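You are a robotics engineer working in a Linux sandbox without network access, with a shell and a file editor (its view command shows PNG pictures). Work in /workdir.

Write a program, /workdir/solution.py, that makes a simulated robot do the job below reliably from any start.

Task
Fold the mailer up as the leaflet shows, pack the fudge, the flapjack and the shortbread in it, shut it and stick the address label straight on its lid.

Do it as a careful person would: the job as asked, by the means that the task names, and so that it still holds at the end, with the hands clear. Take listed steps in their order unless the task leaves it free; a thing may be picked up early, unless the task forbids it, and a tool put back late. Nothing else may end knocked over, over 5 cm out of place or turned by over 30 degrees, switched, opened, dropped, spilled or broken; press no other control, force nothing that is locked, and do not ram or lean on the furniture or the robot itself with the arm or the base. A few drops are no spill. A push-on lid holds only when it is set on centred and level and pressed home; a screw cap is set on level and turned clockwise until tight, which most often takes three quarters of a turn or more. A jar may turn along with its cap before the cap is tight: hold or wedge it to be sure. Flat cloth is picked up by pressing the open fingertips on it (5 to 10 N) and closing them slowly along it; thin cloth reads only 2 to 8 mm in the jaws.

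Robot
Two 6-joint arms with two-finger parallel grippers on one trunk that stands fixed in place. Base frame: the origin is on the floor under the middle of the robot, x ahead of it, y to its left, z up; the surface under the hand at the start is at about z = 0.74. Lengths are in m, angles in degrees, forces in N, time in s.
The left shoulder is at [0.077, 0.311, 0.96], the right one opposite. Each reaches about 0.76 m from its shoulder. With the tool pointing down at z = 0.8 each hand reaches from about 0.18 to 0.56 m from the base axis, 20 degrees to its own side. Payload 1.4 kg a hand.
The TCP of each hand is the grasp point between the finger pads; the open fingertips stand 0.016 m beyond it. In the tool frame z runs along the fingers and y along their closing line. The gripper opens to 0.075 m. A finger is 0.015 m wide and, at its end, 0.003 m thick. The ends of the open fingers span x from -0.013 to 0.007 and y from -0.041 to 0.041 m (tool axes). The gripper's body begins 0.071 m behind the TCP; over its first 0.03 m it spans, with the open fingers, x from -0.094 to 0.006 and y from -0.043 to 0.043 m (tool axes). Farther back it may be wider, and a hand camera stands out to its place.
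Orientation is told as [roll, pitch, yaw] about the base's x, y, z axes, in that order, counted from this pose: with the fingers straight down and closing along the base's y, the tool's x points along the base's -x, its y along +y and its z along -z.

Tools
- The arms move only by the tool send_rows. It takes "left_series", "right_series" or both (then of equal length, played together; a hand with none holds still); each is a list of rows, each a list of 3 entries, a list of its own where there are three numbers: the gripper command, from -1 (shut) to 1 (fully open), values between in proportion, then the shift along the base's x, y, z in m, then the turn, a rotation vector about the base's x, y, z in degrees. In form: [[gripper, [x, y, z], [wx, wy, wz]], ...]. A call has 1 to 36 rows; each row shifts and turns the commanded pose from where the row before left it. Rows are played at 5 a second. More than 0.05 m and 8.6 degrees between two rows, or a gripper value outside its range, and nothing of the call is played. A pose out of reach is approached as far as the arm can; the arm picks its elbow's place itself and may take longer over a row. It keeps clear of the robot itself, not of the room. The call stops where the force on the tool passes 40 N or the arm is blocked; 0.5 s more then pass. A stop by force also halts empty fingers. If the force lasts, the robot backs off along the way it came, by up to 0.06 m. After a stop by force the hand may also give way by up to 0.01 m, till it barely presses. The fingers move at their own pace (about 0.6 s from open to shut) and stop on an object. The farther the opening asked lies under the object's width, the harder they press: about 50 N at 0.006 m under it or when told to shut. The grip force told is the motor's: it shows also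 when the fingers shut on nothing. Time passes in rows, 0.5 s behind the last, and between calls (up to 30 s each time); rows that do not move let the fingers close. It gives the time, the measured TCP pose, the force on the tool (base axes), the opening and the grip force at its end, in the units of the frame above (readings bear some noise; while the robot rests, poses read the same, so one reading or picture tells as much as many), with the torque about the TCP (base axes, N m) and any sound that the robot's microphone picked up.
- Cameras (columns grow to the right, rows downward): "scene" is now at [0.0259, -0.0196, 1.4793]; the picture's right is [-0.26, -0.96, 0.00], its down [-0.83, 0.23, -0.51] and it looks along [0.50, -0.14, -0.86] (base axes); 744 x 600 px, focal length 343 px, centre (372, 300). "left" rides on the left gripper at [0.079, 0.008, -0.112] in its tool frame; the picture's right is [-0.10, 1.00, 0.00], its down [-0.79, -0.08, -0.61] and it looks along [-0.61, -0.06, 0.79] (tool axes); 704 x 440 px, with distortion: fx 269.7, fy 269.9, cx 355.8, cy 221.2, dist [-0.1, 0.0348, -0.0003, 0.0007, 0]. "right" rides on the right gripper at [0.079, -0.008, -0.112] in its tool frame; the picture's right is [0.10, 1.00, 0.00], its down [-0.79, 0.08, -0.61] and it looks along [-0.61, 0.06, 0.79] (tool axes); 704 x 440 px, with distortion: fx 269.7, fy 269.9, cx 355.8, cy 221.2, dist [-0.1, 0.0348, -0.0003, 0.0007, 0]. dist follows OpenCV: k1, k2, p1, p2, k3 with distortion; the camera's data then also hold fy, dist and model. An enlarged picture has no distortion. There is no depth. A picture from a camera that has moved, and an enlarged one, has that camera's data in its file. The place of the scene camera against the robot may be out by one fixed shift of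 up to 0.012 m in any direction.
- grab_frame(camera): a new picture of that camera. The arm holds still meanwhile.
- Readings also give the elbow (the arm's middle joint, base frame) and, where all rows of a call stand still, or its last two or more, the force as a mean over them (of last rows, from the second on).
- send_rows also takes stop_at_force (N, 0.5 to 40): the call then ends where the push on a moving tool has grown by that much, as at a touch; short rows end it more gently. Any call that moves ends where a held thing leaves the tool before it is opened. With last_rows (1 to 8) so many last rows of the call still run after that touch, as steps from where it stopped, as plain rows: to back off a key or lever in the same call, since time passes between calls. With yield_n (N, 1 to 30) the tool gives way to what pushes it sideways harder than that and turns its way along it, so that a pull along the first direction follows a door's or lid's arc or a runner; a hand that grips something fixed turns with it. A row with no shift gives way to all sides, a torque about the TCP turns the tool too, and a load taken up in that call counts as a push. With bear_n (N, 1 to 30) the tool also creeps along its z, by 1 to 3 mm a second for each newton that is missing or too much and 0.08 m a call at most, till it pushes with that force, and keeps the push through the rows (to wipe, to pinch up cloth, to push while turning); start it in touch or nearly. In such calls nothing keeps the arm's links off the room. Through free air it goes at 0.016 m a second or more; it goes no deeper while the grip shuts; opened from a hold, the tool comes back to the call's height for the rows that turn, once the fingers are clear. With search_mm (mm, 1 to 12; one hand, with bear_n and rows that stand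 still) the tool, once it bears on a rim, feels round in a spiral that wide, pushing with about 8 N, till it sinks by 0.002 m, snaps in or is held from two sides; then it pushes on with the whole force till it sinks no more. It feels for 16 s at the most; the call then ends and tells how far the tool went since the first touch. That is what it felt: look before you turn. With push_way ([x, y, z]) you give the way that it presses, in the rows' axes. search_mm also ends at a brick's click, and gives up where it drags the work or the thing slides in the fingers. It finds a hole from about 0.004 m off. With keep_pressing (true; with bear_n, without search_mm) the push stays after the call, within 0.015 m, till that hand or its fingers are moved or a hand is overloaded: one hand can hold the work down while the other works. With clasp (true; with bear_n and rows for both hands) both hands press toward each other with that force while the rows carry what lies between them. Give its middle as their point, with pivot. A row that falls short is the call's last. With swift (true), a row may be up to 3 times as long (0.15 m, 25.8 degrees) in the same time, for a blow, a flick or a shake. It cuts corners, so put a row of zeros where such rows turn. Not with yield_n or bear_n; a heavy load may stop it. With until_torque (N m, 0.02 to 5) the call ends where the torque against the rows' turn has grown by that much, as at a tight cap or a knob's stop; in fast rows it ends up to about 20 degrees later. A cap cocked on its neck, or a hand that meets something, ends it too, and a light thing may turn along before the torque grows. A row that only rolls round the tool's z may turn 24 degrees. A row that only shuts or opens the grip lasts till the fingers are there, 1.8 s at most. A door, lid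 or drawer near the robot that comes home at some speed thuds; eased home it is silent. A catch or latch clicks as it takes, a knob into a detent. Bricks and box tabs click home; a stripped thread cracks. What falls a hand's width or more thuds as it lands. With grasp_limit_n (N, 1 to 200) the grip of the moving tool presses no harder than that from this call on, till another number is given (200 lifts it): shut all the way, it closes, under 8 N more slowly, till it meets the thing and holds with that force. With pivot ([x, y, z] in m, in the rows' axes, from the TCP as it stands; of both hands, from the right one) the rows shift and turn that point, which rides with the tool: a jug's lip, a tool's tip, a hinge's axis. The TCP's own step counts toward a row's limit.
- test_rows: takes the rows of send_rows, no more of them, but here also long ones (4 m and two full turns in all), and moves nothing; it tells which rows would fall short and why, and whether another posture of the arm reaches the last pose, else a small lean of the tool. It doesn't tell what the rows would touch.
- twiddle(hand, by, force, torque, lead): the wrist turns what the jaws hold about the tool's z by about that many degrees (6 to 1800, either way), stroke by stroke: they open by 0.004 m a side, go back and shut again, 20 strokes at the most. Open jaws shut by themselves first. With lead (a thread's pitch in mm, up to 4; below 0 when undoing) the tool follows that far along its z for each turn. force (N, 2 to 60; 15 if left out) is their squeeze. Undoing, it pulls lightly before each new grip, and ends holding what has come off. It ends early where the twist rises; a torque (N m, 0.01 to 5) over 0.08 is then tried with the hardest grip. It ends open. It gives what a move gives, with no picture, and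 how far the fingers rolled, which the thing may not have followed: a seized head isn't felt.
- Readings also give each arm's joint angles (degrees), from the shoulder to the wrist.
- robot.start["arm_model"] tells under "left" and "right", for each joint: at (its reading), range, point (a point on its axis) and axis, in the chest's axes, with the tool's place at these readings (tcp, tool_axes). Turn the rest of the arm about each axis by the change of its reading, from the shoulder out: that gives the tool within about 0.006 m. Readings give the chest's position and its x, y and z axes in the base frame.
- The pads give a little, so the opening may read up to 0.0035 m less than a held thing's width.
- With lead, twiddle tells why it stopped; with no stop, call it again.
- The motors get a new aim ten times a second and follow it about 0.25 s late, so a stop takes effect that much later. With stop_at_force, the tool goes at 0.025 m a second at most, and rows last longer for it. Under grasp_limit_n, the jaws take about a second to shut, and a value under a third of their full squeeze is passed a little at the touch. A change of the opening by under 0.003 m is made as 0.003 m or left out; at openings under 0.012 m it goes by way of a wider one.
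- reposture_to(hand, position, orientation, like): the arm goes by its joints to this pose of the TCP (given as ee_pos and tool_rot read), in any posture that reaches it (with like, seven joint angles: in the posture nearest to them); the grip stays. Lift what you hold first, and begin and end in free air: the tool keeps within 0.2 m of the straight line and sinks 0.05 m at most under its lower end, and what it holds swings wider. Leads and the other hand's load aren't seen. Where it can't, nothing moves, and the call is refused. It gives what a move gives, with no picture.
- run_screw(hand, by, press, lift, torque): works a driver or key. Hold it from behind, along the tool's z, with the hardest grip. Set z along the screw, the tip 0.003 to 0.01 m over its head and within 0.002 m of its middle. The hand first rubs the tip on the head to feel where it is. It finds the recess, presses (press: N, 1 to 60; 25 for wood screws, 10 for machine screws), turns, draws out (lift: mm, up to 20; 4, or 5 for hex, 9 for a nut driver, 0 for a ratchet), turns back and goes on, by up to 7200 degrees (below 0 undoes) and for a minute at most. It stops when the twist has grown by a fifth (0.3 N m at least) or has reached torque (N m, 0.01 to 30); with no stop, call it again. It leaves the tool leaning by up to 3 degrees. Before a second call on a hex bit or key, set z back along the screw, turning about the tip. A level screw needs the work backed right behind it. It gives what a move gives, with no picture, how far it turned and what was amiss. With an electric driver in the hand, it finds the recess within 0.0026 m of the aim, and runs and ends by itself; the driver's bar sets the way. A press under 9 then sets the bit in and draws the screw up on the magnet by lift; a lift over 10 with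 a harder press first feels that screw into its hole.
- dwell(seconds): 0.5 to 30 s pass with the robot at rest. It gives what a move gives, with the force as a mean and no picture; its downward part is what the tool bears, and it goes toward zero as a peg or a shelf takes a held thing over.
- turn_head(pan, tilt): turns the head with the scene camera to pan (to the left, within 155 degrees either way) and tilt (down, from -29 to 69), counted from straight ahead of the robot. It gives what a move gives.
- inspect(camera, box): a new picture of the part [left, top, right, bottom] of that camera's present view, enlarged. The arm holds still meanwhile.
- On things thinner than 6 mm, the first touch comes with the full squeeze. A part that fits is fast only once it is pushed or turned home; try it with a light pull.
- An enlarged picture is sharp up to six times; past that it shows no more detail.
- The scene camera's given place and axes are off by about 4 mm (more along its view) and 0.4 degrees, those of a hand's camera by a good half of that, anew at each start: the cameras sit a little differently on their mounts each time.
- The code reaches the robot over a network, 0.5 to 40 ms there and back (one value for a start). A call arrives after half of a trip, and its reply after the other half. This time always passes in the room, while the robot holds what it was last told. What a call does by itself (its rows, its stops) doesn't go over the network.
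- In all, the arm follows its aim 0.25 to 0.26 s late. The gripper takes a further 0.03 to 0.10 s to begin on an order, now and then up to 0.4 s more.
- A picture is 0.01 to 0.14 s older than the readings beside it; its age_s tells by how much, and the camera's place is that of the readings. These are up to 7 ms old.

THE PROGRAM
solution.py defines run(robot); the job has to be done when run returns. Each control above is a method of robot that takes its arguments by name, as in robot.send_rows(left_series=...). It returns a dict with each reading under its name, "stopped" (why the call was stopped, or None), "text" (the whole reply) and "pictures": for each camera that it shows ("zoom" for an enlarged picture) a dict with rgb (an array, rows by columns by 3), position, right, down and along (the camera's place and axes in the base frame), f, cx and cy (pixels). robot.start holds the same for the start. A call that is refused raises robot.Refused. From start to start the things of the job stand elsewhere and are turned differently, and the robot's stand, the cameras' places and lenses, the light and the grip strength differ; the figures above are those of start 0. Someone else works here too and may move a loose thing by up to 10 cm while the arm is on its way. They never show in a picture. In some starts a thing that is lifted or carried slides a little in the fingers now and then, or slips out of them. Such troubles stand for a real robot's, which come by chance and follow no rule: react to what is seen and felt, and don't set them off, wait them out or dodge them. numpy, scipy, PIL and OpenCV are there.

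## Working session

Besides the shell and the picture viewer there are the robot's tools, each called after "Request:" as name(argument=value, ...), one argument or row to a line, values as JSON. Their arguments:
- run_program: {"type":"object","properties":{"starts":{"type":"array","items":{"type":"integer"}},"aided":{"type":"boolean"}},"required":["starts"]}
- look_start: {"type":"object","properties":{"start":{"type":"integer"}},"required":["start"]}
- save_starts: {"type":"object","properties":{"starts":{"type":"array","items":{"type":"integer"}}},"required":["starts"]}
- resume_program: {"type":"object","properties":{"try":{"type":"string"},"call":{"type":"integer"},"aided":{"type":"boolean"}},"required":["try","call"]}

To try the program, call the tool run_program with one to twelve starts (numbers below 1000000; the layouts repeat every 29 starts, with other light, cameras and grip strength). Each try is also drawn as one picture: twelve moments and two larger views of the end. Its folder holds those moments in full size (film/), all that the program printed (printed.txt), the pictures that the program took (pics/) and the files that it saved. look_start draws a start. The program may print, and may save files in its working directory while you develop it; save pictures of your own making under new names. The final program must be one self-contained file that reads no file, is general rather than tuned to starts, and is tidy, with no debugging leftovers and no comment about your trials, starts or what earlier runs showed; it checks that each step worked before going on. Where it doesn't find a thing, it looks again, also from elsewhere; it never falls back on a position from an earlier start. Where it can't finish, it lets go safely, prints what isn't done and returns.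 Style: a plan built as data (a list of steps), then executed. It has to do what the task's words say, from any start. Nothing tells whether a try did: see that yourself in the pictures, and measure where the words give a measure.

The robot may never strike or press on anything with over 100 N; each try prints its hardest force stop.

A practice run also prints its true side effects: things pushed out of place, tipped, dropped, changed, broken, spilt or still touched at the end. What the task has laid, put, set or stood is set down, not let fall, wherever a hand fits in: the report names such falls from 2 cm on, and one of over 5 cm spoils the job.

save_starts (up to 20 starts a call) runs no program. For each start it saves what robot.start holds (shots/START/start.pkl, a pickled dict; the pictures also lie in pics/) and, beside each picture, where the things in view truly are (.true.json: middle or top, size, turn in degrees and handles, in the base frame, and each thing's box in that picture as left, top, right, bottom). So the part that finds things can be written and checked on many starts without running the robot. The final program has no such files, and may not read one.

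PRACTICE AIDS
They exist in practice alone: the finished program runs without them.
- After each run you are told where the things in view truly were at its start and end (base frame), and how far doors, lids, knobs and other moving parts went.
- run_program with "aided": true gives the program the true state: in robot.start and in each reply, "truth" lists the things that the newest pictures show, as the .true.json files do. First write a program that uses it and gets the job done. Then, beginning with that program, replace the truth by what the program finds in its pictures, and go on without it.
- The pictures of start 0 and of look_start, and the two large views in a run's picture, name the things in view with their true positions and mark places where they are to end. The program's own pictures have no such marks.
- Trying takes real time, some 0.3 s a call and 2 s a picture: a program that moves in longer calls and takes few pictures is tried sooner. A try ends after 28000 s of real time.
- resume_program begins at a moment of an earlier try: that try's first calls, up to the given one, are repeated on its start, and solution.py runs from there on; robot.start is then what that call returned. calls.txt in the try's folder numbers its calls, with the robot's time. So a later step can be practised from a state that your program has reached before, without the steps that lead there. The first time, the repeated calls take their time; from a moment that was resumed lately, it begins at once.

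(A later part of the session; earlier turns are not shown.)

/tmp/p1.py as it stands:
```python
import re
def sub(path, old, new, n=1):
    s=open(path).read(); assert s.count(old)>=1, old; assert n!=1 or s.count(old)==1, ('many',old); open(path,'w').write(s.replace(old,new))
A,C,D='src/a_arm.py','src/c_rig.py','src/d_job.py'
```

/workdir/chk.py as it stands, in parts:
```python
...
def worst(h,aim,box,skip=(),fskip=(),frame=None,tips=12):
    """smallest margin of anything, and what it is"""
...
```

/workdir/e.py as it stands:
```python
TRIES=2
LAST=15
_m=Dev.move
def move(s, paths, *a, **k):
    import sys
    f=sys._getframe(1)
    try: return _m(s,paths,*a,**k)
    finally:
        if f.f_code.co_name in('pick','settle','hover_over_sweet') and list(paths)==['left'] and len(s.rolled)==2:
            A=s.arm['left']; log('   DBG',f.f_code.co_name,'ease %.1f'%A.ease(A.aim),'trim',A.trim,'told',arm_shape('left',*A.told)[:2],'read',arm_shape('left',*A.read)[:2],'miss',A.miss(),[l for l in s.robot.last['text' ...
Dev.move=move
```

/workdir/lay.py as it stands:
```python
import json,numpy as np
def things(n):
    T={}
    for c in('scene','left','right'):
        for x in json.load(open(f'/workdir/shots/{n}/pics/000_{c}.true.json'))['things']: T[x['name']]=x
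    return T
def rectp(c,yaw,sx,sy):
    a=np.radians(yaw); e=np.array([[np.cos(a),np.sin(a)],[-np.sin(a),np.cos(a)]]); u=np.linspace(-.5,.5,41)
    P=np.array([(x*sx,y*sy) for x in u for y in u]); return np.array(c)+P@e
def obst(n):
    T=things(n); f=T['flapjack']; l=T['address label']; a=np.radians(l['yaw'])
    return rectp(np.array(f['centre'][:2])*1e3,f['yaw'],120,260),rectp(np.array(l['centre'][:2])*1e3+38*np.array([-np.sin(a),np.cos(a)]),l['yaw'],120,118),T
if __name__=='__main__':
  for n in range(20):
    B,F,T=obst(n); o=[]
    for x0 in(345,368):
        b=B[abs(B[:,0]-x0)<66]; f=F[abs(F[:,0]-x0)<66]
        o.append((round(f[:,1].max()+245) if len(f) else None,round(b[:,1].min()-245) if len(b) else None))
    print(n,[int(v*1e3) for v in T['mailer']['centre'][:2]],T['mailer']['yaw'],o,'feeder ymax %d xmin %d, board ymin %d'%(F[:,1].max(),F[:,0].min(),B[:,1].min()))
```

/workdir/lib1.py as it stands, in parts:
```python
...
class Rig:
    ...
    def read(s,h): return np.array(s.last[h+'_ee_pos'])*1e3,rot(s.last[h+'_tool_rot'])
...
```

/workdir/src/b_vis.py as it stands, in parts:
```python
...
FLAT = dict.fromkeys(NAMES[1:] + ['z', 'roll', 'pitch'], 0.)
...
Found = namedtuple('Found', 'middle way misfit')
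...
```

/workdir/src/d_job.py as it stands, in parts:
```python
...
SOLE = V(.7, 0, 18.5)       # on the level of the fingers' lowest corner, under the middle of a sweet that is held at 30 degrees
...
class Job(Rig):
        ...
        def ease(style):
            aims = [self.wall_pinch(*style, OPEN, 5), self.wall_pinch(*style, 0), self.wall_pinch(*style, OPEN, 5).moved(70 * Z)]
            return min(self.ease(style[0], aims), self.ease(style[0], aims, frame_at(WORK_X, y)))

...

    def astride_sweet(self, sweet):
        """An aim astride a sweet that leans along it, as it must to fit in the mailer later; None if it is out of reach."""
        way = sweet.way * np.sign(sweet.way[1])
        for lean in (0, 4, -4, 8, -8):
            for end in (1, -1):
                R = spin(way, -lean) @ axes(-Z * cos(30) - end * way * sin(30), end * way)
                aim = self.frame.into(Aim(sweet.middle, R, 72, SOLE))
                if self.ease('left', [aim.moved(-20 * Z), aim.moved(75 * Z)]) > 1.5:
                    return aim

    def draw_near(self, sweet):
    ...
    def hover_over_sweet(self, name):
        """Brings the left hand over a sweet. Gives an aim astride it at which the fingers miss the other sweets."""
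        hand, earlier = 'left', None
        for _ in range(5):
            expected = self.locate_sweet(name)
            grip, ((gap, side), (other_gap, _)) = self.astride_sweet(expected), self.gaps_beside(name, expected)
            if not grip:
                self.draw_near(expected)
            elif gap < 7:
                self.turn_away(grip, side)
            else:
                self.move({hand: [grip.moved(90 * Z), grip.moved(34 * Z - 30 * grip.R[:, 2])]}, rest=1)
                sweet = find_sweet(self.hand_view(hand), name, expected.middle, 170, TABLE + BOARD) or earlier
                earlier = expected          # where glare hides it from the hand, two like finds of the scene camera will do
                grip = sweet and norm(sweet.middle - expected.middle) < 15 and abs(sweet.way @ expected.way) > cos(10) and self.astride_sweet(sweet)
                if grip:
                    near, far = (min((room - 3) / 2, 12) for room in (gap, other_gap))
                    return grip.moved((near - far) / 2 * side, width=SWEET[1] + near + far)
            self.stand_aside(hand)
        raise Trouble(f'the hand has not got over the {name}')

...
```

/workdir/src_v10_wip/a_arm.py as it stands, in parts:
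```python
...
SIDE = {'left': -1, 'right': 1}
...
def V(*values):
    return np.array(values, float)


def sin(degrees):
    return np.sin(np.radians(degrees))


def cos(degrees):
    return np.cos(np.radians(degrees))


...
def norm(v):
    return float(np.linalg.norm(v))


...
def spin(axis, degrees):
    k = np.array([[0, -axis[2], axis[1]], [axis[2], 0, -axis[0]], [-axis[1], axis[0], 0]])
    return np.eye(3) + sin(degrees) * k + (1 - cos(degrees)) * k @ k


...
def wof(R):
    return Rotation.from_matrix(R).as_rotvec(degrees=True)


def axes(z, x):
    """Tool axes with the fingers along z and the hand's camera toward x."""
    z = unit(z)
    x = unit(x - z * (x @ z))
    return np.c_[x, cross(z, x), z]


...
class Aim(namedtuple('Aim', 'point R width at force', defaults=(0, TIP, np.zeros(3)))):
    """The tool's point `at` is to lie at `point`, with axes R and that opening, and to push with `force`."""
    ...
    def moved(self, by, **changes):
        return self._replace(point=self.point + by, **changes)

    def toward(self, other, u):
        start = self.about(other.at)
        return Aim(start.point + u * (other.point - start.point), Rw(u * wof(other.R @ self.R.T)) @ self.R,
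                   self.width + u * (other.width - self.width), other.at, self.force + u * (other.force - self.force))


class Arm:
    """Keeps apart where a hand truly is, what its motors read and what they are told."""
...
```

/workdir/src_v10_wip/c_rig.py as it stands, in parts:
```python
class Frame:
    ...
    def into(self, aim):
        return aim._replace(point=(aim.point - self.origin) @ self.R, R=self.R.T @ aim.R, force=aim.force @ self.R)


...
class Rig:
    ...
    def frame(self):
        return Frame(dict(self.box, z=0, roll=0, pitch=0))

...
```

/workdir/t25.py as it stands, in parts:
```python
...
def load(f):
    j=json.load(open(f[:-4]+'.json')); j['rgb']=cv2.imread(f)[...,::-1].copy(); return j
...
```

```bash
cd /workdir && python3 - <<'E'
exec(open('/tmp/p1.py').read())
sub(D,'''    def astride_sweet(self, sweet):
        """An aim astride a sweet that leans along it, as it must to fit in the mailer later; None if it is out of reach."""
        way = sweet.way * np.sign(sweet.way[1])
        for lean in (0, 4, -4, 8, -8):
            for end in (1, -1):
                R = spin(way, -lean) @ axes(-Z * cos(30) - end * way * sin(30), end * way)
                aim = self.frame.into(Aim(sweet.middle, R, 72, SOLE))
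                if self.ease('left', [aim.moved(-20 * Z), aim.moved(75 * Z)]) > 1.5:
                    return aim
''','''    def astride_sweet(self, sweet, like=None):
        """An aim astride a sweet that leans along it, as it must to fit in the mailer later; None if it is out of reach.

        Where it corrects the aim `like`, it leans toward the same end and may use up the arm's margin.
        """
        way = sweet.way * np.sign(sweet.way[1])
        aims = [self.frame.into(Aim(sweet.middle, spin(way, -lean) @ axes(-Z * cos(30) - end * way * sin(30), end * way), 72, SOLE))
                for lean in (0, 4, -4, 8, -8) for end in (1, -1)]
        for margin in (1.5, -1.5) if like else (1.5,):
            for aim in aims:
                if (not like or norm(wof(aim.R @ like.R.T)) < 40) and self.ease('left', [aim.moved(-20 * Z), aim.moved(75 * Z)]) > margin:
                    return aim
''')
sub(D,"and self.astride_sweet(sweet)\n","and self.astride_sweet(sweet, grip)\n")
E
./mk 126_start281 14; cat mock.py | head -90; cat mall
```

```text
resume 126_start281 249
"""mock.py [layouts ...]: dry run of solution.py without vision; prints limits that are near"""
import sys,pickle,json,os
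sys.path.insert(0,'/workdir')
from lay import things
os.makedirs('/tmp/mock',exist_ok=True); os.chdir('/tmp/mock')
exec(compile(open('/workdir/solution.py').read(),'solution.py','exec')); exec(open('/workdir/geo.py').read())
SRC=open('/workdir/solution.py').read().split('\n')
PK,PY,PX=np.nonzero(MASKS[:,::8,::8]); PP=np.c_[PX*8-350,PY*8-350,0*PX]
class Mock:
    class Refused(Exception): pass
    def __init__(s):
        s.start=pickle.load(open('/workdir/shots/0/start.pkl','rb')); s.st=dict(s.start); s.st['clock']=0; s.st['left_grasp_force']=s.st['right_grasp_force']=50; s.w={'left':75,'right':75}; s.seen={}; s.k9=0
        s.P={h:Arm(h,s.st).read for h in SIDE}
    def send_rows(s,left_series=None,right_series=None,**k):
        W={h:x for h,x in(('left',left_series),('right',right_series)) if x}; w=s.seen.setdefault(s.tag,{})
        def low(k,v,lim):
            if v<lim: w[k]=min(w.get(k,1e9),round(v))
        n=len(next(iter(W.values()))); s.st['clock']+=.5+.2*n
        for i in range(n):
            for h,rows in W.items():
                g,d,r=rows[i]; p,R=s.P[h]; p=p+np.array(d)*1e3; R=Rw(r)@R; s.P[h]=p,R; s.w[h]=wd=(g+1)*37.5
                j,m,_,_=arm_shape(h,p,R); low(h[0]+' reach',m,13); low(h[0]+' plate',plate(h,p,R,wd),2); low(h[0]+' table',table(h,p,R,wd),-25-40*s.tag.startswith('tip_f'))
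                for q in range(6): low(h[0]+' j%d'%(q+1),min(j[q]-JOINT_RANGE[q,0],JOINT_RANGE[q,1]-j[q]),-.2)
                S=spheres(h,p,R,wd)-740*Z
                for nm,(mid,way,size) in s.obst.items():
                    if nm!='feeder' and s.tag.split(':')[0] in('pick','draw_near','pack','settle','hover_over_sweet'): continue
                    if nm=='feeder' and s.tag.split(':')[0] in('peel_label','settle'): continue
                    d=np.c_[abs((S-mid)@np.c_[way,cross(Z,way)])-size[:2]/2,S[:,2]-size[2]]
                    low(h[0]+' '+nm,(np.linalg.norm(np.maximum(d,0),axis=1)+np.minimum(d.max(1),0)-SP[:,4]).min(),2)
                G=globals().get('g')
                if G and G.box and len(G.rolled)==2 and s.tag.split(':')[0] in('pick','pack','hover_over_sweet','draw_near','turn_away','stand_aside','leave_box','park','peel_label','spread','search'):
                    Rs,ts=place_panels(G.box); M=np.einsum('nij,nj->ni',Rs[PK],PP)+ts[PK]-740*Z; big=(SP[:,3]<-30)|(LK>0)
                    d=np.linalg.norm(S[big,None]-M[None],axis=-1)-SP[big,4:5]; i1,i2=np.unravel_index(d.argmin(),d.shape); low(h[0]+' '+NAMES[PK[i2]],d.min(),5.5)
            low('gap',gap((*s.P['left'],s.w['left']),(*s.P['right'],s.w['right'])),14)
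        fn=s.tag.split(':')[0]
        for h in W: s.st[h+'_gripper_width']=max(s.w[h],48 if fn in('pick','pack') or fn=='settle' and s.st[h+'_gripper_width']==.048 else 64 if fn=='tip_front' and s.w[h]<50 else 9 if fn=='latch' and h not in globals()['g'].grips else 2)/1e3
        s.k9+=k.get('grasp_limit_n')==13; s.st['text']=''; s.st['heard']='click, click' if fn=='latch' and k.get('grasp_limit_n')==13 else None; return dict(s.st)
    def dwell(s,**k): return dict(s.st)
    turn_head=reposture_to=dwell
def fnd(t,z=None):
    a=t['yaw']+(90 if 'label' in t['name'] else 0); return Found(np.array(t['centre'])*1e3,V(cos(a),sin(a),0),0)
class Dry(Dev):
    def move(s,paths,*a,**k):
        f=sys._getframe(1); s.robot.r.tag='%s:%d'%(f.f_code.co_name,f.f_lineno); Job.move(s,paths,*a,**k)
        if f.f_code.co_name=='nudge': s.by=f.f_locals['by']
        for h,a in s.arm.items(): a.read=bent(h,a.aim.tcp(),a.aim.R,a.torques(a.aim)/GEARS)
        if f.f_code.co_name=='pick' and a is not None and s.now('left').point[2]<8: p,R=s.arm['left'].read; s.arm['left'].read=p+(8-s.now('left').point[2])*Z,R
    def look(s,guesses=({},),**k): s.box.update(guesses[0]); return 1
    def look_down(s,*a,**k): pass
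    def save(s,n):
        if n in('02','04','05','08','11'): s.note.append('%s y%.0f'%(n,s.box['y']))
    def calibrate(s): pass
    def label_in_jaws(s): return 0,0
    def packed(s,name):
        s.pk=not getattr(s,'pk',True)
        if s.pk: T[name]['centre']=[2,2,.756]
        return s.pk
    def label_on_lid(s): s.lb=getattr(s,'lb',0)+1; return Found(V(20,0,70),Y,0) if s.lb>1 else None
    def scene(s): pass
    zoom=hand_view=lambda s,*a:None
    def find_blank(s,**k):
        m=T['mailer']; s.box=s.box or dict(FLAT,x=m['centre'][0]*1e3,y=m['centre'][1]*1e3,yaw=m['yaw']); return 1
    def nudge(s):
        s.by=None; Job.nudge(s); b=s.by-10*Y if s.by[1]>0 else s.by/2; s.shift(b); s.note.append('NUDGE%s room%.0f'%(b[:2],s.room(s.outline(),s.box['x'],s.box['y'],s.box['yaw'])))
    def draw_near(s,w): Job.draw_near(s,w); s.note.append('HOOK'); T['shortbread']['centre'][0]-=.06
    def pick(s,name):
        r=Job.pick(s,name); R=s.arm['left'].aim.R
        if R[1,0]<0: s.note.append('CAM-'+name[:3])
        return r
    def best_pinch(s,f):
        r=Job.best_pinch(s,f)
        if sys._getframe(1).f_code.co_name!='cost': s.note.append('%s %.0f'%r)
        return r
    def grip_front(s,*a):
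        if sys._getframe(1).f_code.co_name=='draw_in': s.note.append('grip%s'%(a,))
        Job.grip_front(s,*a)
    def waypoint(s,a,b):
        v=Job.waypoint(s,a,b); P=s.outline(); r=[s.room(P,*(p+u*(q-p))) for p,q in((a,v),(v,b)) for u in np.linspace(0,1,6)]
        if min(r)<2: s.note.append('room %.0f/%.0f/%.0f'%(r[0],min(r),r[-1]))
        return v
find_sweet=lambda v,name,*a:fnd(T[name])
find_label=lambda v,*a:fnd(T['address label'])
print=lambda *a,_p=print,**k:None if str(a[0]).startswith('The label') else _p(*a,**k)
for n in map(int,sys.argv[1:]):
    T=things(n); m=Mock(); g=Dry(Spy(m)); g.note=[]; l=fnd(T['address label']); f=fnd(T['flapjack'])
    m.obst={'feeder':(l.middle+38*l.way,l.way,FEEDER),'board':(f.middle,f.way,V(120,260,8)),'sweets':(f.middle,f.way,V(90,222,24))}
    steps(g,0); print(n,'%.0fs'%m.st['clock'],'; '.join(g.note))
    o=['%s %s'%(k,' '.join('%s=%d'%kv for kv in w.items())) for k,w in m.seen.items() if w]
    if o: print('    ',' | '.join(o))
#!/bin/bash
cd /workdir; OMP_NUM_THREADS=1 python3 mock.py $(seq 0 14) >/tmp/m1 2>&1 & OMP_NUM_THREADS=1 python3 mock.py $(seq 15 28) >/tmp/m2 2>&1; wait; cat /tmp/m1 /tmp/m2 | sed -E 's/ [0-9]+s .*(08 y)/ \1/' | cut -c1-${1:-330}
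```

```bash
cd /workdir && cat > t26.py <<'E'
import pickle
exec(''.join(open('src/'+f).read() for f in('a_arm.py','b_vis.py','c_rig.py','d_job.py')))
st=pickle.load(open('shots/0/start.pkl','rb'))
g=Job.__new__(Job); g.arm={h:Arm(h,st) for h in SIDE}; g.box=dict(FLAT,x=380,y=-50,yaw=-90)
rng=np.random.default_rng(0); n=flip=none=far=0; worst=[]
for k in range(1500):
    A=g.arm['left']; A.offsets=rng.normal(0,1,6)*V(.6,.6,.6,1.5,1.5,1.5)
    p=V(rng.uniform(230,620),rng.uniform(190,430),756); a=90+rng.uniform(-28,28)
    e=Found(p,V(cos(a),sin(a),0),0); a+=rng.normal(0,1.5); s=Found(p+V(*rng.normal(0,3,2),0),V(cos(a),sin(a),0),0)
    g1=g.astride_sweet(e)
    if not g1: far+=1; continue
    n+=1; old=g.astride_sweet(s); flip+=bool(old and norm(wof(old.R@g1.R.T))>40)
    g2=g.astride_sweet(s,g1)
    if not g2: none+=1; continue
    h=g1.moved(34*Z-30*g1.R[:,2])
    worst.append(g.ease('left',[g1.moved(90*Z),h,h.toward(g2.moved(22*Z),.5),g2.moved(22*Z),g2.moved(-22*Z)]))
print(n,'far',far,'old flips',flip,'new none',none,np.percentile(worst,[0,.5,2,10,50]).round(1))
E
python3 t26.py
```

```text
1443 far 57 old flips 41 new none 0 [-2.3 -0.1  0.1  2.2 18.5]
```

Request:
resume_program(
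  try="126_start281",
  call=249,
  aided=true,
)

```text
start 281: the program ran to its end; ended at 484 s after 35 calls; force stops 0; side effects: none; picture: runs/127_start281/film.png
truly, at the start (base frame, m): mailer middle [0.454, -0.004, 0.741], turned -116.0 degrees; fudge middle [0.443, 0.372, 0.756], turned -98.0 degrees; mailer inside top [0.458, -0.006, 0.743], turned -116.0 degrees; flapjack middle [0.529, 0.365, 0.756], turned -95.0 degrees; shortbread middle [0.616, 0.358, 0.756], turned -92.0 degrees; address label middle [0.483, -0.347, 0.815], turned -64.0 degrees; orange t-shirt middle [0.421, 0.561, 0.751], its own corners (two of the hem, then the upper outer ends) [[0.54, 0.585, 0.753], [0.538, 0.52, 0.749], [0.452, 0.491, 0.749], [0.453, 0.634, 0.751]], the middle of its top edge [0.546, 0.564, 0.748], 27% lying open; label feeder middle [0.518, -0.331, 0.777], turned -64.0 degrees; mailer right inner wall middle [0.363, -0.191, 0.741], turned to 0.0 degrees (shut 90.0, open 0.0); mailer right wall top middle [0.379, -0.157, 0.741], turned to 0.0 degrees (shut 90.0, open 0.0); mailer right outer wall middle [0.396, -0.123, 0.741], turned to 0.0 degrees (shut 90.0, open 0.0); home bakes board middle [0.529, 0.365, 0.744], turned -95.0 degrees; mailer right back ear middle [0.485, -0.156, 0.741], turned to 0.0 degrees (shut 90.0, open 0.0); mailer right front ear middle [0.315, -0.073, 0.741], turned to -0.0 degrees (shut 90.0, open 0.0); mailer right lid wing middle [0.576, -0.189, 0.741], turned to 0.0 degrees (shut 90.0, open 0.0)
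truly, at the end (base frame, m): mailer middle [0.371, -0.053, 0.741], turned -90.0 degrees; fudge middle [0.373, -0.107, 0.751], turned 178.0 degrees; mailer inside top [0.375, -0.053, 0.743], turned -90.0 degrees; flapjack middle [0.381, 0.003, 0.751], turned -5.0 degrees; shortbread middle [0.372, -0.051, 0.751], turned 179.0 degrees; address label middle [0.483, -0.347, 0.815], turned -64.0 degrees; mailer left wall top middle [0.372, 0.042, 0.81], turned to 92.1 degrees (shut 90.0, open 0.0); mailer left lid wing middle [0.435, 0.059, 0.871], turned to 1.0 degrees (shut 90.0, open 0.0); mailer left front ear middle [0.338, 0.042, 0.775], turned to 89.6 degrees (shut 90.0, open 0.0); mailer left outer wall middle [0.372, 0.045, 0.776], turned to 89.6 degrees (shut 90.0, open 0.0); mailer left inner wall middle [0.372, 0.038, 0.776], turned to 87.3 degrees (shut 90.0, open 0.0); mailer lid middle [0.434, -0.054, 0.87], turned to -0.6 degrees (shut 90.0, open 0.0); mailer front wall middle [0.309, -0.053, 0.776], turned to 90.2 degrees (shut 90.0, open 0.0); mailer tuck flap middle [0.436, -0.054, 0.961], turned to -0.2 degrees (shut 90.0, open 0.0); mailer back wall middle [0.433, -0.054, 0.776], turned to 89.5 degrees (shut 90.0, open 0.0); mailer right lid wing middle [0.433, -0.166, 0.871], turned to 0.2 degrees (shut 90.0, open 0.0)
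truly, parts that move: mailer right inner wall turns from 90 (shut) to 0 (open) degrees: 0 at the start, -0.1 to 109.9 on the way, 98.8 at the end; mailer right wall top turns from 90 (shut) to 0 (open) degrees: 0 at the start, -0.1 to 99.3 on the way, 80.5 at the end; mailer right outer wall turns from 90 (shut) to 0 (open) degrees: 0 at the start, -1.8 to 90.4 on the way, 89.7 at the end; mailer right back ear turns from 90 (shut) to 0 (open) degrees: 0 at the start, -21.5 to 163 on the way, 89.6 at the end; mailer right front ear turns from 90 (shut) to 0 (open) degrees: -0 at the start, -0 to 144.5 on the way, 89.6 at the end; mailer right lid wing turns from 90 (shut) to 0 (open) degrees: 0 at the start, 0 to 0.2 on the way, 0.2 at the end; mailer left front ear turns from 90 (shut) to 0 (open) degrees: -0 at the start, -0 to 137.3 on the way, 89.6 at the end; mailer left inner wall turns from 90 (shut) to 0 (open) degrees: 0 at the start, 0 to 105.9 on the way, 87.3 at the end
```

```bash
cd /workdir
printf 'TRIES=6\n' > e.py; sed -n '/    def wing_grip/,/^PLAN/p' src/d_job.py
```

```text
    def wing_grip(self, hand, angle, lid=0, width=0):
        s = SIDE[hand]
        wing = 'wing' + 'LR'[s > 0]
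        aim = Aim(V(s * 127, LID + 78, CARD / 2), axes(V(-s * cos(37), -sin(37), 0), -Y), width, force=angle / 60 * Z * (width == 0))
        return self.on(wing, aim, **{wing: angle, 'lid': 90 - self.box['back'] + lid})

    def leave_wing(self, hand):
        s, free = SIDE[hand], self.aim(hand)._replace(width=13, force=np.zeros(3))
        clear = free.moved(-34 * free.R[:, 2] + s * 3 * X)
        self.move({hand: [free]}, rest=2)
        self.move({hand: [clear]}, step=15)
        self.move({hand: [clear.moved(V(s * 90, 10, 60), R=spin(Z, s * 45) @ spin(X, -30) @ clear.R)]})

    def lid_point(self, panel, reach, lid, flap=0):
        """A point on the outside of the lid or its flap, that far beyond the crease between them."""
        return self.on(panel, Aim(V(8, FLAP + reach, 0), np.eye(3)), lid=lid, flap=flap).point

    @staticmethod
    def bracket(point, tilt, width, ahead, down, finger=1):
        """The right hand with its front (1) or back (-1) fingertip at that point."""
        return Aim(point, spin(X, tilt) @ spin(Y, 20) @ axes(-Z, X), width, V(-2, finger * width / 2, 18), V(0, ahead, -down))

    def tuck_wings(self):
        """Turns both wings in at once, so that the mailer itself is not turned, and leads the lid down till they are inside."""
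        def both(*steps):
            return {hand: [self.wing_grip(hand, *step) for step in steps] for hand in SIDE}

        def bear(lid, down=0):
            return self.bracket(self.lid_point('flap', 12, lid, 52 + 2 * down), 0, 30, 0, down)

        astride = both((max(self.box['wingL'], 8), self.box['lid'] + self.box['back'] - 90, 44))
        self.move({hand: [aim.moved(-back * aim.R[:, 2]) for back in (90, 50)] for hand, (aim,) in astride.items()})
        self.settle(*SIDE)
        self.move({hand: [aim, aim._replace(width=0)] for hand, (aim,) in astride.items()}, step=15, rest=2, grasp_limit_n=200)
        self.check_card('a wing', *SIDE)
        self.move(both((25,), (45,), (65,), (80,), (93,)), turn=5, rest=1)
        self.move(both((93, 12), (92, 24), (91, 33)), step=6, turn=4, rest=1)
        self.box.update(wingL=89., wingR=89., lid=31.)
        self.leave_wing('right')
        self.look(lid=4, flap=8)
        above = bear(self.box['lid'])
        self.move({'right': [above.moved(V(150, -20, 50)), above.moved(V(0, -10, 40)), above.moved(12 * Z)]})
        self.settle('right')
        self.move({'right': [above, bear(32, 2.5)]}, step=6, rest=1)
        self.leave_wing('left')
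        for each in (35, 4), (42, 4), (50, 3):
            self.move({'right': [bear(*each)]}, step=5, rest=1)
        self.insist('right', -Z, 3, 4)
        self.wait(3)
        self.move({'right': [bear(40), bear(36).moved(25 * Z), bear(36).moved(V(150, -20, 50))]}, step=25)
        self.look([dict(lid=36.), dict(lid=5., wingL=55., wingR=55.)], lid=6, flap=8)
        if self.box['lid'] < 22:
            raise Trouble('the wings have not stayed inside')

    def pin_mailer(self, hand, x):
        """Bears on the ridge of that hand's side wall, that far from the middle, so that the mailer does not slide."""
        s = SIDE[hand]
        for more in (0, -3, 4):
            ridge = Aim(V(s * (x + more), -5, 72), spin(Y, s * 27) @ axes(-Z, -Y))
            self.move({hand: [ridge.moved(V(s * 50, 0, 60)), ridge.moved(V(s * 4, 0, 14))]})
            self.settle(hand)
            self.move({hand: [ridge._replace(force=-force * Z) for force in (0, 7, 14)]}, step=8, rest=1)
            if self.now(hand).point[2] > 65:
                return
            self.unpin_mailer(hand)
        raise Trouble('the fingers slip off the ridge')

    def unpin_mailer(self, hand):
        off = self.aim(hand)._replace(force=np.zeros(3))
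        self.move({hand: [off, off.moved(V(SIDE[hand] * 15, 0, 20)), off.moved(V(SIDE[hand] * 90, 0, 70))]})

    def lift_lid(self):
        """Lifts a lid that has come down with its flap outside, by a fingertip under that flap."""
        def under(lid, flap, by):
            return self.label_grip(0, 0, 30, 35).moved(self.lid_point('flap', 62, lid, flap) + V(25, *by))

        lid, flap = self.box['lid'], self.box['flap']
        self.move({'right': [under(lid, flap, (-25, 60)), under(lid, flap, (-22, -30))]})
        self.move({'right': [under(lid, flap, (18, -30))]}, step=12)
        self.move({'right': [under(angle, 48, (20, -10))._replace(force=2 * Z) for angle in np.linspace(lid, 42, 5)]}, step=10, rest=1)
        self.wait(4)
        self.move({'right': [under(52, 50, (20, -25)), under(52, 50, (-40, -25)), under(52, 50, (-40, 50))]}, step=15)
        self.park('right')
        self.box['lid'] = 46.

    def bracketed(self):
        """The lid's and the flap's angle, by where the right hand's two fingertips lie on them."""
        front, back = (self.now('right', V(-2, side * self.arm['right'].width / 2, 18)).point - V(0, BACK, LID_TOP) for side in (1, -1))
        lid = atan(-back[1], back[2])
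        flap = front + 1.5 * Y - (FLAP - LID) * V(0, -sin(lid), cos(lid))
        return lid, atan(-flap[1], flap[2]) % 360 - lid

    def tuck_flap(self):
        """Folds the flap with one fingertip, and with the other on the lid lowers the flap's edge behind the front wall."""
        hand = 'right'

        def fold(lid, flap, ahead=0, down=0, reach=42):
            return self.bracket(self.lid_point('flap', reach, lid, flap), max(lid - 46, -3), 60, ahead, down)

        def press(lid, tilt, width, down):
            return self.bracket(self.lid_point('lid', -58, lid), tilt, width, 0, down, -1)

        self.look(LID_GUESSES[2:], lid=6, flap=8)
        self.pin_mailer('left', 91.5)
        if self.box['lid'] > 57:
            self.lift_lid()
            self.look(LID_GUESSES[2:], lid=6, flap=8)
        lid, flap = self.box['lid'] - 2, self.box['flap'] + 3
        above = fold(lid, flap)
        self.move({hand: [above.moved(45 * Z), above.moved(14 * Z)]})
        self.settle(hand)
        self.move({hand: [above]}, step=6)
        sag = 0
        for each in ((lid + 50) / 2, 68, 0, 2), (49, 82, 1.2, 2.5), (51, 96, 2.6, 2.8), (52, 106, 3.3, 2.8):
            self.move({hand: [fold(*each).moved(sag * Z)]}, step=5, rest=1)
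            sag += np.clip((fold(*each).point - self.now(hand).point)[2] - 1, 0, 6)
        goal, ahead, down, before = 52, 3.3, 2.8, 0
        for _ in range(14):         # folded less the flap lands on the wall, and folded more it wedges in the jaws
            lid, flap = self.bracketed()
            if lid > 63:
                break
            if goal > 60 and lid < before + 1 and flap < 116:
                ahead += 1.7
            elif flap > 106 or goal > 60:
                down = down + 1 if goal > lid + 3 else max(down, 3.5)
                ahead -= 1.2 if goal == 52 else .4
                goal = min(goal + 5, 69)
            ahead, before = np.clip(ahead + np.clip((ENTRY - flap) / 5, -1.5, 1), -1, 8), lid
            self.move({hand: [fold(goal, ENTRY, ahead, min(down, 9)).moved(sag * Z)]}, step=5, rest=1)
        if lid < 61:
            raise Trouble('the flap does not go in behind the front wall')
        for each in (69, 16, 68, 4), (73, 9, 75, 5), (80, 3, 75, 7):
            self.move({hand: [press(*each)]}, step=5, turn=4, rest=1)
        self.unpin_mailer('left')
        self.move({hand: [press(92, 0, 75, 10)]}, step=5, turn=4, rest=1)
        self.wait(10)
        light = self.aim(hand)._replace(force=np.zeros(3))
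        self.move({hand: [light, light.moved(70 * Z)]}, step=15)
        self.park()
        if self.look(LID_GUESSES, lid=4, flap=4) < .6 or self.box['lid'] < 86 or self.box['flap'] < 80:
            raise Trouble('the lid has not stayed shut')
        self.box.update(lid=91., flap=88.)

    # ------------------------------------------------------------ the label
    @staticmethod
    def label_grip(y, z, pitch, slant, width=0):
        """An aim for the tip of the right hand's lower finger, in the frame of a label that lies level."""
        R = spin(X, -pitch) @ axes(V(-sin(slant), cos(slant), 0), -X)
        return Aim(V(0, y, z), R, width, V(-2, -np.sign(R[2, 1]) * width / 2, 16))

    def peel_label(self):
        """Pinches the label's overhang and peels it off the feeder. Gives the slant at which the fingers hold it."""
        hand, top = 'right', FEEDER[2]
        self.stand_aside(hand)
        label = self.locate_label()
        for _ in range(3):
            feeder = frame_at(*label.middle[:2], atan(label.way[1], label.way[0]) - 90)
            style = max(((45, 15), (45, 10), (55, 15), (45, 20), (58, 20), (45, 5), (58, 27)), key=lambda style: min(5, self.ease(
                hand, [self.label_grip(y, top + z, *style, 36) for y, z in ((-68, -17), (-70, 40), (-30, 0), (-12, 70))], feeder)))
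            self.move({hand: [self.label_grip(-70, top + z, *style, 36) for z in (70, 20)]}, feeder, rest=1)
            expected, label = label, find_label(self.hand_view(hand), label.middle, 170, TABLE + top)
            if not label:
                raise Trouble('the label is not ahead of the hand')
            if norm(label.middle - expected.middle) < 12 and label.way @ expected.way > cos(8):
                break
            self.move({hand: [self.label_grip(-70, top + 70, *style, 36)]}, feeder)
        feeder = frame_at(*label.middle[:2], atan(label.way[1], label.way[0]) - 90)
        self.move({hand: [self.label_grip(-68, top - 17, *style, 36)]}, feeder)
        self.settle(hand)
        self.move({hand: [self.label_grip(-32, top - 17, *style, 36)]}, feeder, step=12, rest=1)
        self.settle(hand)
        self.move({hand: [self.label_grip(-30, top, *style, 36)]}, feeder, step=6, rest=1)
        self.move({hand: [self.label_grip(-30, top, *style, width) for width in (30, 24, 18, 12, 0)]}, feeder, rest=2, grasp_limit_n=200)
        self.move({hand: [self.label_grip(y, top + z, *style) for y, z in ((-22, 22), (-12, 48), (-12, 70))]}, feeder, step=6, rest=1)
        self.move({hand: [self.label_grip(-12, top + 100, *style)]}, feeder)
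        return style[1]

    @staticmethod
    def on_label(x, y, down=0, along=0):
        """The left hand's shut fingertips on the lid, that far from the label's middle."""
        return Aim(V(LABEL_X + x, y, LID_TOP), spin(X, 12) @ spin(Y, -45) @ axes(-Z, -Y), force=V(0, along, -down))

    def label_on_lid(self):
        """The label as it lies on the lid, in the mailer's frame; None if it is not there."""
        self.look(lid=2)
        middle = self.frame.out(self.on_label(0, 0)).point
        label = find_label(self.zoom(middle, 130), middle, 110, middle[2])
        return label and label._replace(middle=(label.middle - self.frame.origin) @ self.frame.R, way=label.way @ self.frame.R)

    def label_in_jaws(self):
        """How far the held label lies aside of the fingertip, and by how much it is turned."""
        tip = self.arm['right'].now().point
        line = hanging_label(self.zoom(tip, 130), tip, self.frame.R, DROOP)
        if not line and self.arm['right'].width < .15:
            raise Trouble('the label is not in the jaws')
        return line or (0, 0)

    def stick_label(self):
        """Lays the label on the lid from its far end on, and pins it while the fingers slide out."""
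        if self.label_on_lid():
            return
        slant, pin = self.peel_label(), self.on_label(-12, 30)
        free, aside, turned = 68, 0, 0

        def hold(rise, width=0, back=0):
            aim = self.label_grip(45 - np.sqrt(free ** 2 - min(rise, free * sin(DROOP)) ** 2) - back, LID_TOP + rise, 30, slant, width)
            return aim._replace(point=spin(Z, -turned) @ aim.point + (LABEL_X - aside) * X, R=spin(Z, -turned) @ aim.R)

        self.look(lid=2)
        self.move({'right': [hold(100), hold(60)]}, rest=1)
        aside, turned = self.label_in_jaws()
        self.move({'right': [hold(54)]})
        self.settle('right')
        self.move({'right': [hold(rise) for rise in (free * sin(DROOP), 28, 18, 6)]}, step=6, rest=1)
        self.move({'left': [pin.moved(V(-108, 0, 110)), pin.moved(40 * Z), pin.moved(12 * Z)]})
        self.move({'left': [pin, pin._replace(force=-5 * Z)]}, step=6, rest=2)
        self.move({'right': [hold(6, 20)]}, rest=2)
        self.move({'right': [hold(6, 20, 45)]}, step=6, rest=1)
        self.move({'right': [hold(6, 20, 45).moved(V(60, -10, 70))], 'left': [pin._replace(force=-5 * Z)]})
        self.move({'left': [pin, pin.moved(70 * Z)]}, step=15)
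        self.park()
        if not self.label_on_lid():
            raise Trouble('the label is not on the lid')

    def rub_label(self):
        """Rubs the label down in three strokes, while the other hand keeps the mailer in place."""
        label = self.label_on_lid()
        aside, ahead = np.clip(label.middle[:2] - V(LABEL_X, 0), -12, 12) if label else (0, 0)
        self.pin_mailer('right', 88)
        self.move({'left': [self.on_label(-120, 38).moved(110 * Z), self.on_label(0, 38).moved(40 * Z)]})
        for x in (0, -20, 20):
            stroke = [self.on_label(aside + x, ahead + y, *push) for y, *push in ((38, 0), (38, 5), (38, 5), (34, 5, -2), (-40, 5, -2), (-40, 5), (-40, 0))]
            self.move({'left': [stroke[0].moved(12 * Z)]})
            self.move({'left': stroke + [stroke[-1].moved(14 * Z)]}, step=10)
        self.move({'left': [self.aim('left').moved(V(-40, 0, 60))]})
        self.unpin_mailer('right')
        self.park()
        label = self.label_on_lid()
        if not label:
            raise Trouble('the label is not on the lid')
        print(f'The label lies {abs(atan(*label.way[:2])):.1f} degrees off straight.')


PLAN = (
```

```bash
cd /workdir && sed -n '1,/    def raise_front/p' src/d_job.py
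```

```text
# ---------------------------------------------------------------- the job
WORK_X = 368
WALL = 68.7
LID, FLAP = 131, 249.4
LID_TOP, LABEL_X = 70, 20
ENTRY = 110                 # the flap's angle as its edge passes the front wall
DROOP = 33                  # the label's slope as it is brought over the lid
CARRY = 42                  # the fingers' height with a sweet, just clear of the other sweets
LID_GUESSES = [dict(lid=lid, flap=flap) for lid, flap in ((90., 88.), (75., 90.), (70., 55.), (58., 60.), (46., 66.), (35., 52.))]
FRONT_GUESSES = [dict(front=angle) for angle in (0., 18., 33., 48.)]
SOLE = V(.7, 0, 18.5)       # on the level of the fingers' lowest corner, under the middle of a sweet that is held at 30 degrees


def finger(hand, width):
    """The tip of the finger that faces the lid, when the hand stands over the front wall with its camera outward."""
    return V(-2, -SIDE[hand] * (width / 2 + 1.5), 16)


class Job(Rig):
    def survey(self):
        """Finds the mailer, learns the arms' errors on it, and notes what stands round it."""
        self.park()
        self.take(self.robot.turn_head(pan=0, tilt=60))
        self.find_blank(ez=10, wx=.4, wy=.4)
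        self.calibrate()
        self.stand_aside(*SIDE)
        sweets, label = [self.locate_sweet(name) for name in TINTS], self.locate_label()
        self.blocks = [Block(sweet.middle, sweet.way, size) for sweet in sweets for size in (V(120, 88, BOARD), SWEET + BOARD * Z)]
        self.blocks.append(Block(label.middle + 38 * label.way, label.way, FEEDER))
        self.park()

    def recover(self):
        """Lets go of everything, and finds out how the mailer lies."""
        holders, self.grips = self.grips, {}
        for hand in holders:
            self.withdraw(OTHER[hand], OPEN)
            with suppress(Trouble):
                self.release_front(hand)
        if self.holds_sweet():
            with suppress(Trouble):
                self.move({'left': [self.now('left', SOLE).moved((CARD - self.now('left', SOLE).point[2]) * Z)]}, step=10, stop_at_force=15)
        for hand in SIDE:
            self.withdraw(hand, 16)
        for hand in SIDE:
            with suppress(Trouble):
                self.park(hand)
        if self.rolled:
            self.look()
        elif self.blocks:
            self.look([{}] + FRONT_GUESSES + [dict(front=65.)], front=6, back=8, bearL=10, bearR=10)

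    def locate_sweet(self, name):
        return self.search(name, 'left', lambda view, centre, radius: find_sweet(view, name, centre, radius, TABLE + BOARD), V(440, 270), 360)

    def locate_label(self):
        return self.search('label', 'right', lambda view, centre, radius: find_label(view, centre, radius, TABLE + FEEDER[2]), V(410, -400), 280)

    # ------------------------------------------------------------ the front and back walls
    def front_pinch(self, hand, x, lean, tilt, width, press=17, jaws=None, push=0):
        """One fingertip in the front crease, with the jaws that wide; the other may push on the wall's edge."""
        s = SIDE[hand]
        R = spin(X, -tilt) @ spin(Y, s * lean) @ axes(-Z, s * X)
        return Aim(V(s * x, FRONT + 1.5, CARD), R, jaws or width, finger(hand, width) + 7 * X, V(0, push, -press))

    def best_pinch(self, frame):
        """The hand, the place along the front wall and the lean that pinch it best; and their merit, which is ease less lean."""
        def merit(style):
            aims = [self.front_pinch(*style, -3, OPEN).moved(-6 * Y), self.front_pinch(*style, -2, OPEN, 0).moved(70 * Z), self.front_pinch(*style, 38, 64)]
            return min(self.ease(style[0], aims, frame), 10) - style[2] / 5

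        style = max(((hand, x, lean) for lean in (0, 10, 22) for x in (40, -40, 70, -70) for hand in SIDE), key=merit)
        return style, merit(style)

    def nudge(self):
        """Brings the front wall into easier reach: pushes the flat mailer off by its edge, or drags it under two fingertips."""
        points, yaw = self.outline(), self.box['yaw']

        def cost(by):
            x, y, _ = self.frame.origin + self.frame.R @ by
            return max(0, 10 - self.room(points, x, y, yaw)) - self.best_pinch(frame_at(x, y, yaw))[1] + norm(by) / 20

        by = min([far * V(aside, 1, 0) for far in (25, 40, 60) for aside in (0, .3, -.3)] + [V(-30, 0, 0), V(30, 0, 0), V(0, -30, 0)], key=cost)
        hand = 'left' if self.box['y'] > 0 else 'right'
        if by[1] > 0:
            on, by, press = Aim(V(0, -142, 0), spin(X, -24) @ axes(-Z, -Y), OPEN), by + 10 * Y, 4
        else:
            on, by, press = Aim(V(SIDE[hand] * 30, -20, CARD), spin(Y, SIDE[hand] * 25) @ axes(-Z, SIDE[hand] * X), OPEN, TIP + 7 * X), 2 * by, 7
        pull = press * (.7 * unit(by) - Z)
        self.move({hand: [on.moved(V(0, 60, 150)), on.moved(V(0, 10, 70)), on.moved(15 * Z)]})
        self.move({hand: [on, on._replace(force=-press * Z), on._replace(force=pull), on.moved(by, force=pull)]}, step=10, rest=1)
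        self.move({hand: [on.moved(by, force=-press * Z), on.moved(by), on.moved(by + 90 * Z)]})
        self.park(hand)

    def work_lane(self):
        """The y at which the flat mailer can be drawn near and swung up."""
        return self.lane(WORK_X, -70, [(243 * s, y, z) for s in (1, -1) for y, z in ((-120, 0), (-90, 0), (70, 0), (95, 50))] + [(-258, -10, 16)])

    def hover_over_front(self):
        """Brings a hand over the front wall of the flat mailer. Gives how it is to pinch it."""
        for wanted in (5, 2, 0, -1, -2, -3):
            share = self.find_blank()
            expected, (style, merit) = self.frame, self.best_pinch(self.frame)
            if merit < wanted:
                self.nudge()
                continue
            self.move({style[0]: [self.front_pinch(*style, -2, OPEN, 0).moved(up * Z) for up in (100, 55)]}, rest=1)
            if self.look() > .55 * share and norm(self.frame.origin - expected.origin) < 8 and self.frame.R[0] @ expected.R[0] > cos(4):
                return style
            self.park(style[0])
        raise Trouble('no hand has got over the front wall')

    def tip_front(self, style, dip):
        """Pinches the front wall from its crease to its edge, with the outer finger dipped, and tips it up by one stroke."""
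        hand, front = style[0], self.box['front']

        def pinch(*how):                # a raised wall leaves room to keep the fingertip off it
            return self.front_pinch(*style, *how).moved(np.clip((front - 8) / 4, 0, 4.5) * Y)

        self.forget_trim(hand)
        most = next((tilt for tilt in (50, 46, 42) if self.ease(hand, [pinch(tilt, 64)]) > 2), 38)
        self.move({hand: [pinch(-2, OPEN, 0).moved(14 * Z)]})
        self.settle(hand)
        self.move({hand: [pinch(-dip, OPEN, press) for press in (0, 9, 13, 17)]}, step=7, rest=1)
        if front < 10:              # a flat crease is given time to yield
            push, stages = 3, ((12, 3, 6), (17, 3, 6), (23, 3, 6), (30, 2, 4), (most, 0, 1))
        else:
            push, stages = 0, ((most, 0, 1),)
        self.move({hand: [pinch(-dip, WALL * cos(front) + 1, 17, 44, push)]}, rest=5, grasp_limit_n=14)
        span = self.arm[hand].width
        for tilt, push, rest in stages:
            self.move({hand: [pinch(tilt, span, 17, 44, push)]}, turn=4.5, rest=rest)
            if front < 28 and self.arm[hand].width < 52:
                break
        else:
            self.box['front'] = .7 * front + .45 * most - 2
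        back, span = .7 * tilt, self.arm[hand].width
        opening = [pinch(back, width, 9) for width in np.linspace(span + 5, OPEN, 4)]
        self.move({hand: [pinch(back, span, 12, 44), *opening, pinch(back / 3, OPEN, 3), pinch(-2, OPEN, 0).moved(55 * Z)]}, rest=1)

    def raise_front(self):
```

```bash
cd /workdir && cat src/a_arm.py src/b_vis.py src/c_rig.py src/d_job.py > final_v4.py && cp final_v4.py solution.py && python3 -c "
import ast;ast.parse(open('solution.py').read())" && rm -rf src_v10_wip && cp -r src src_v11
```

```text
(no output)
```

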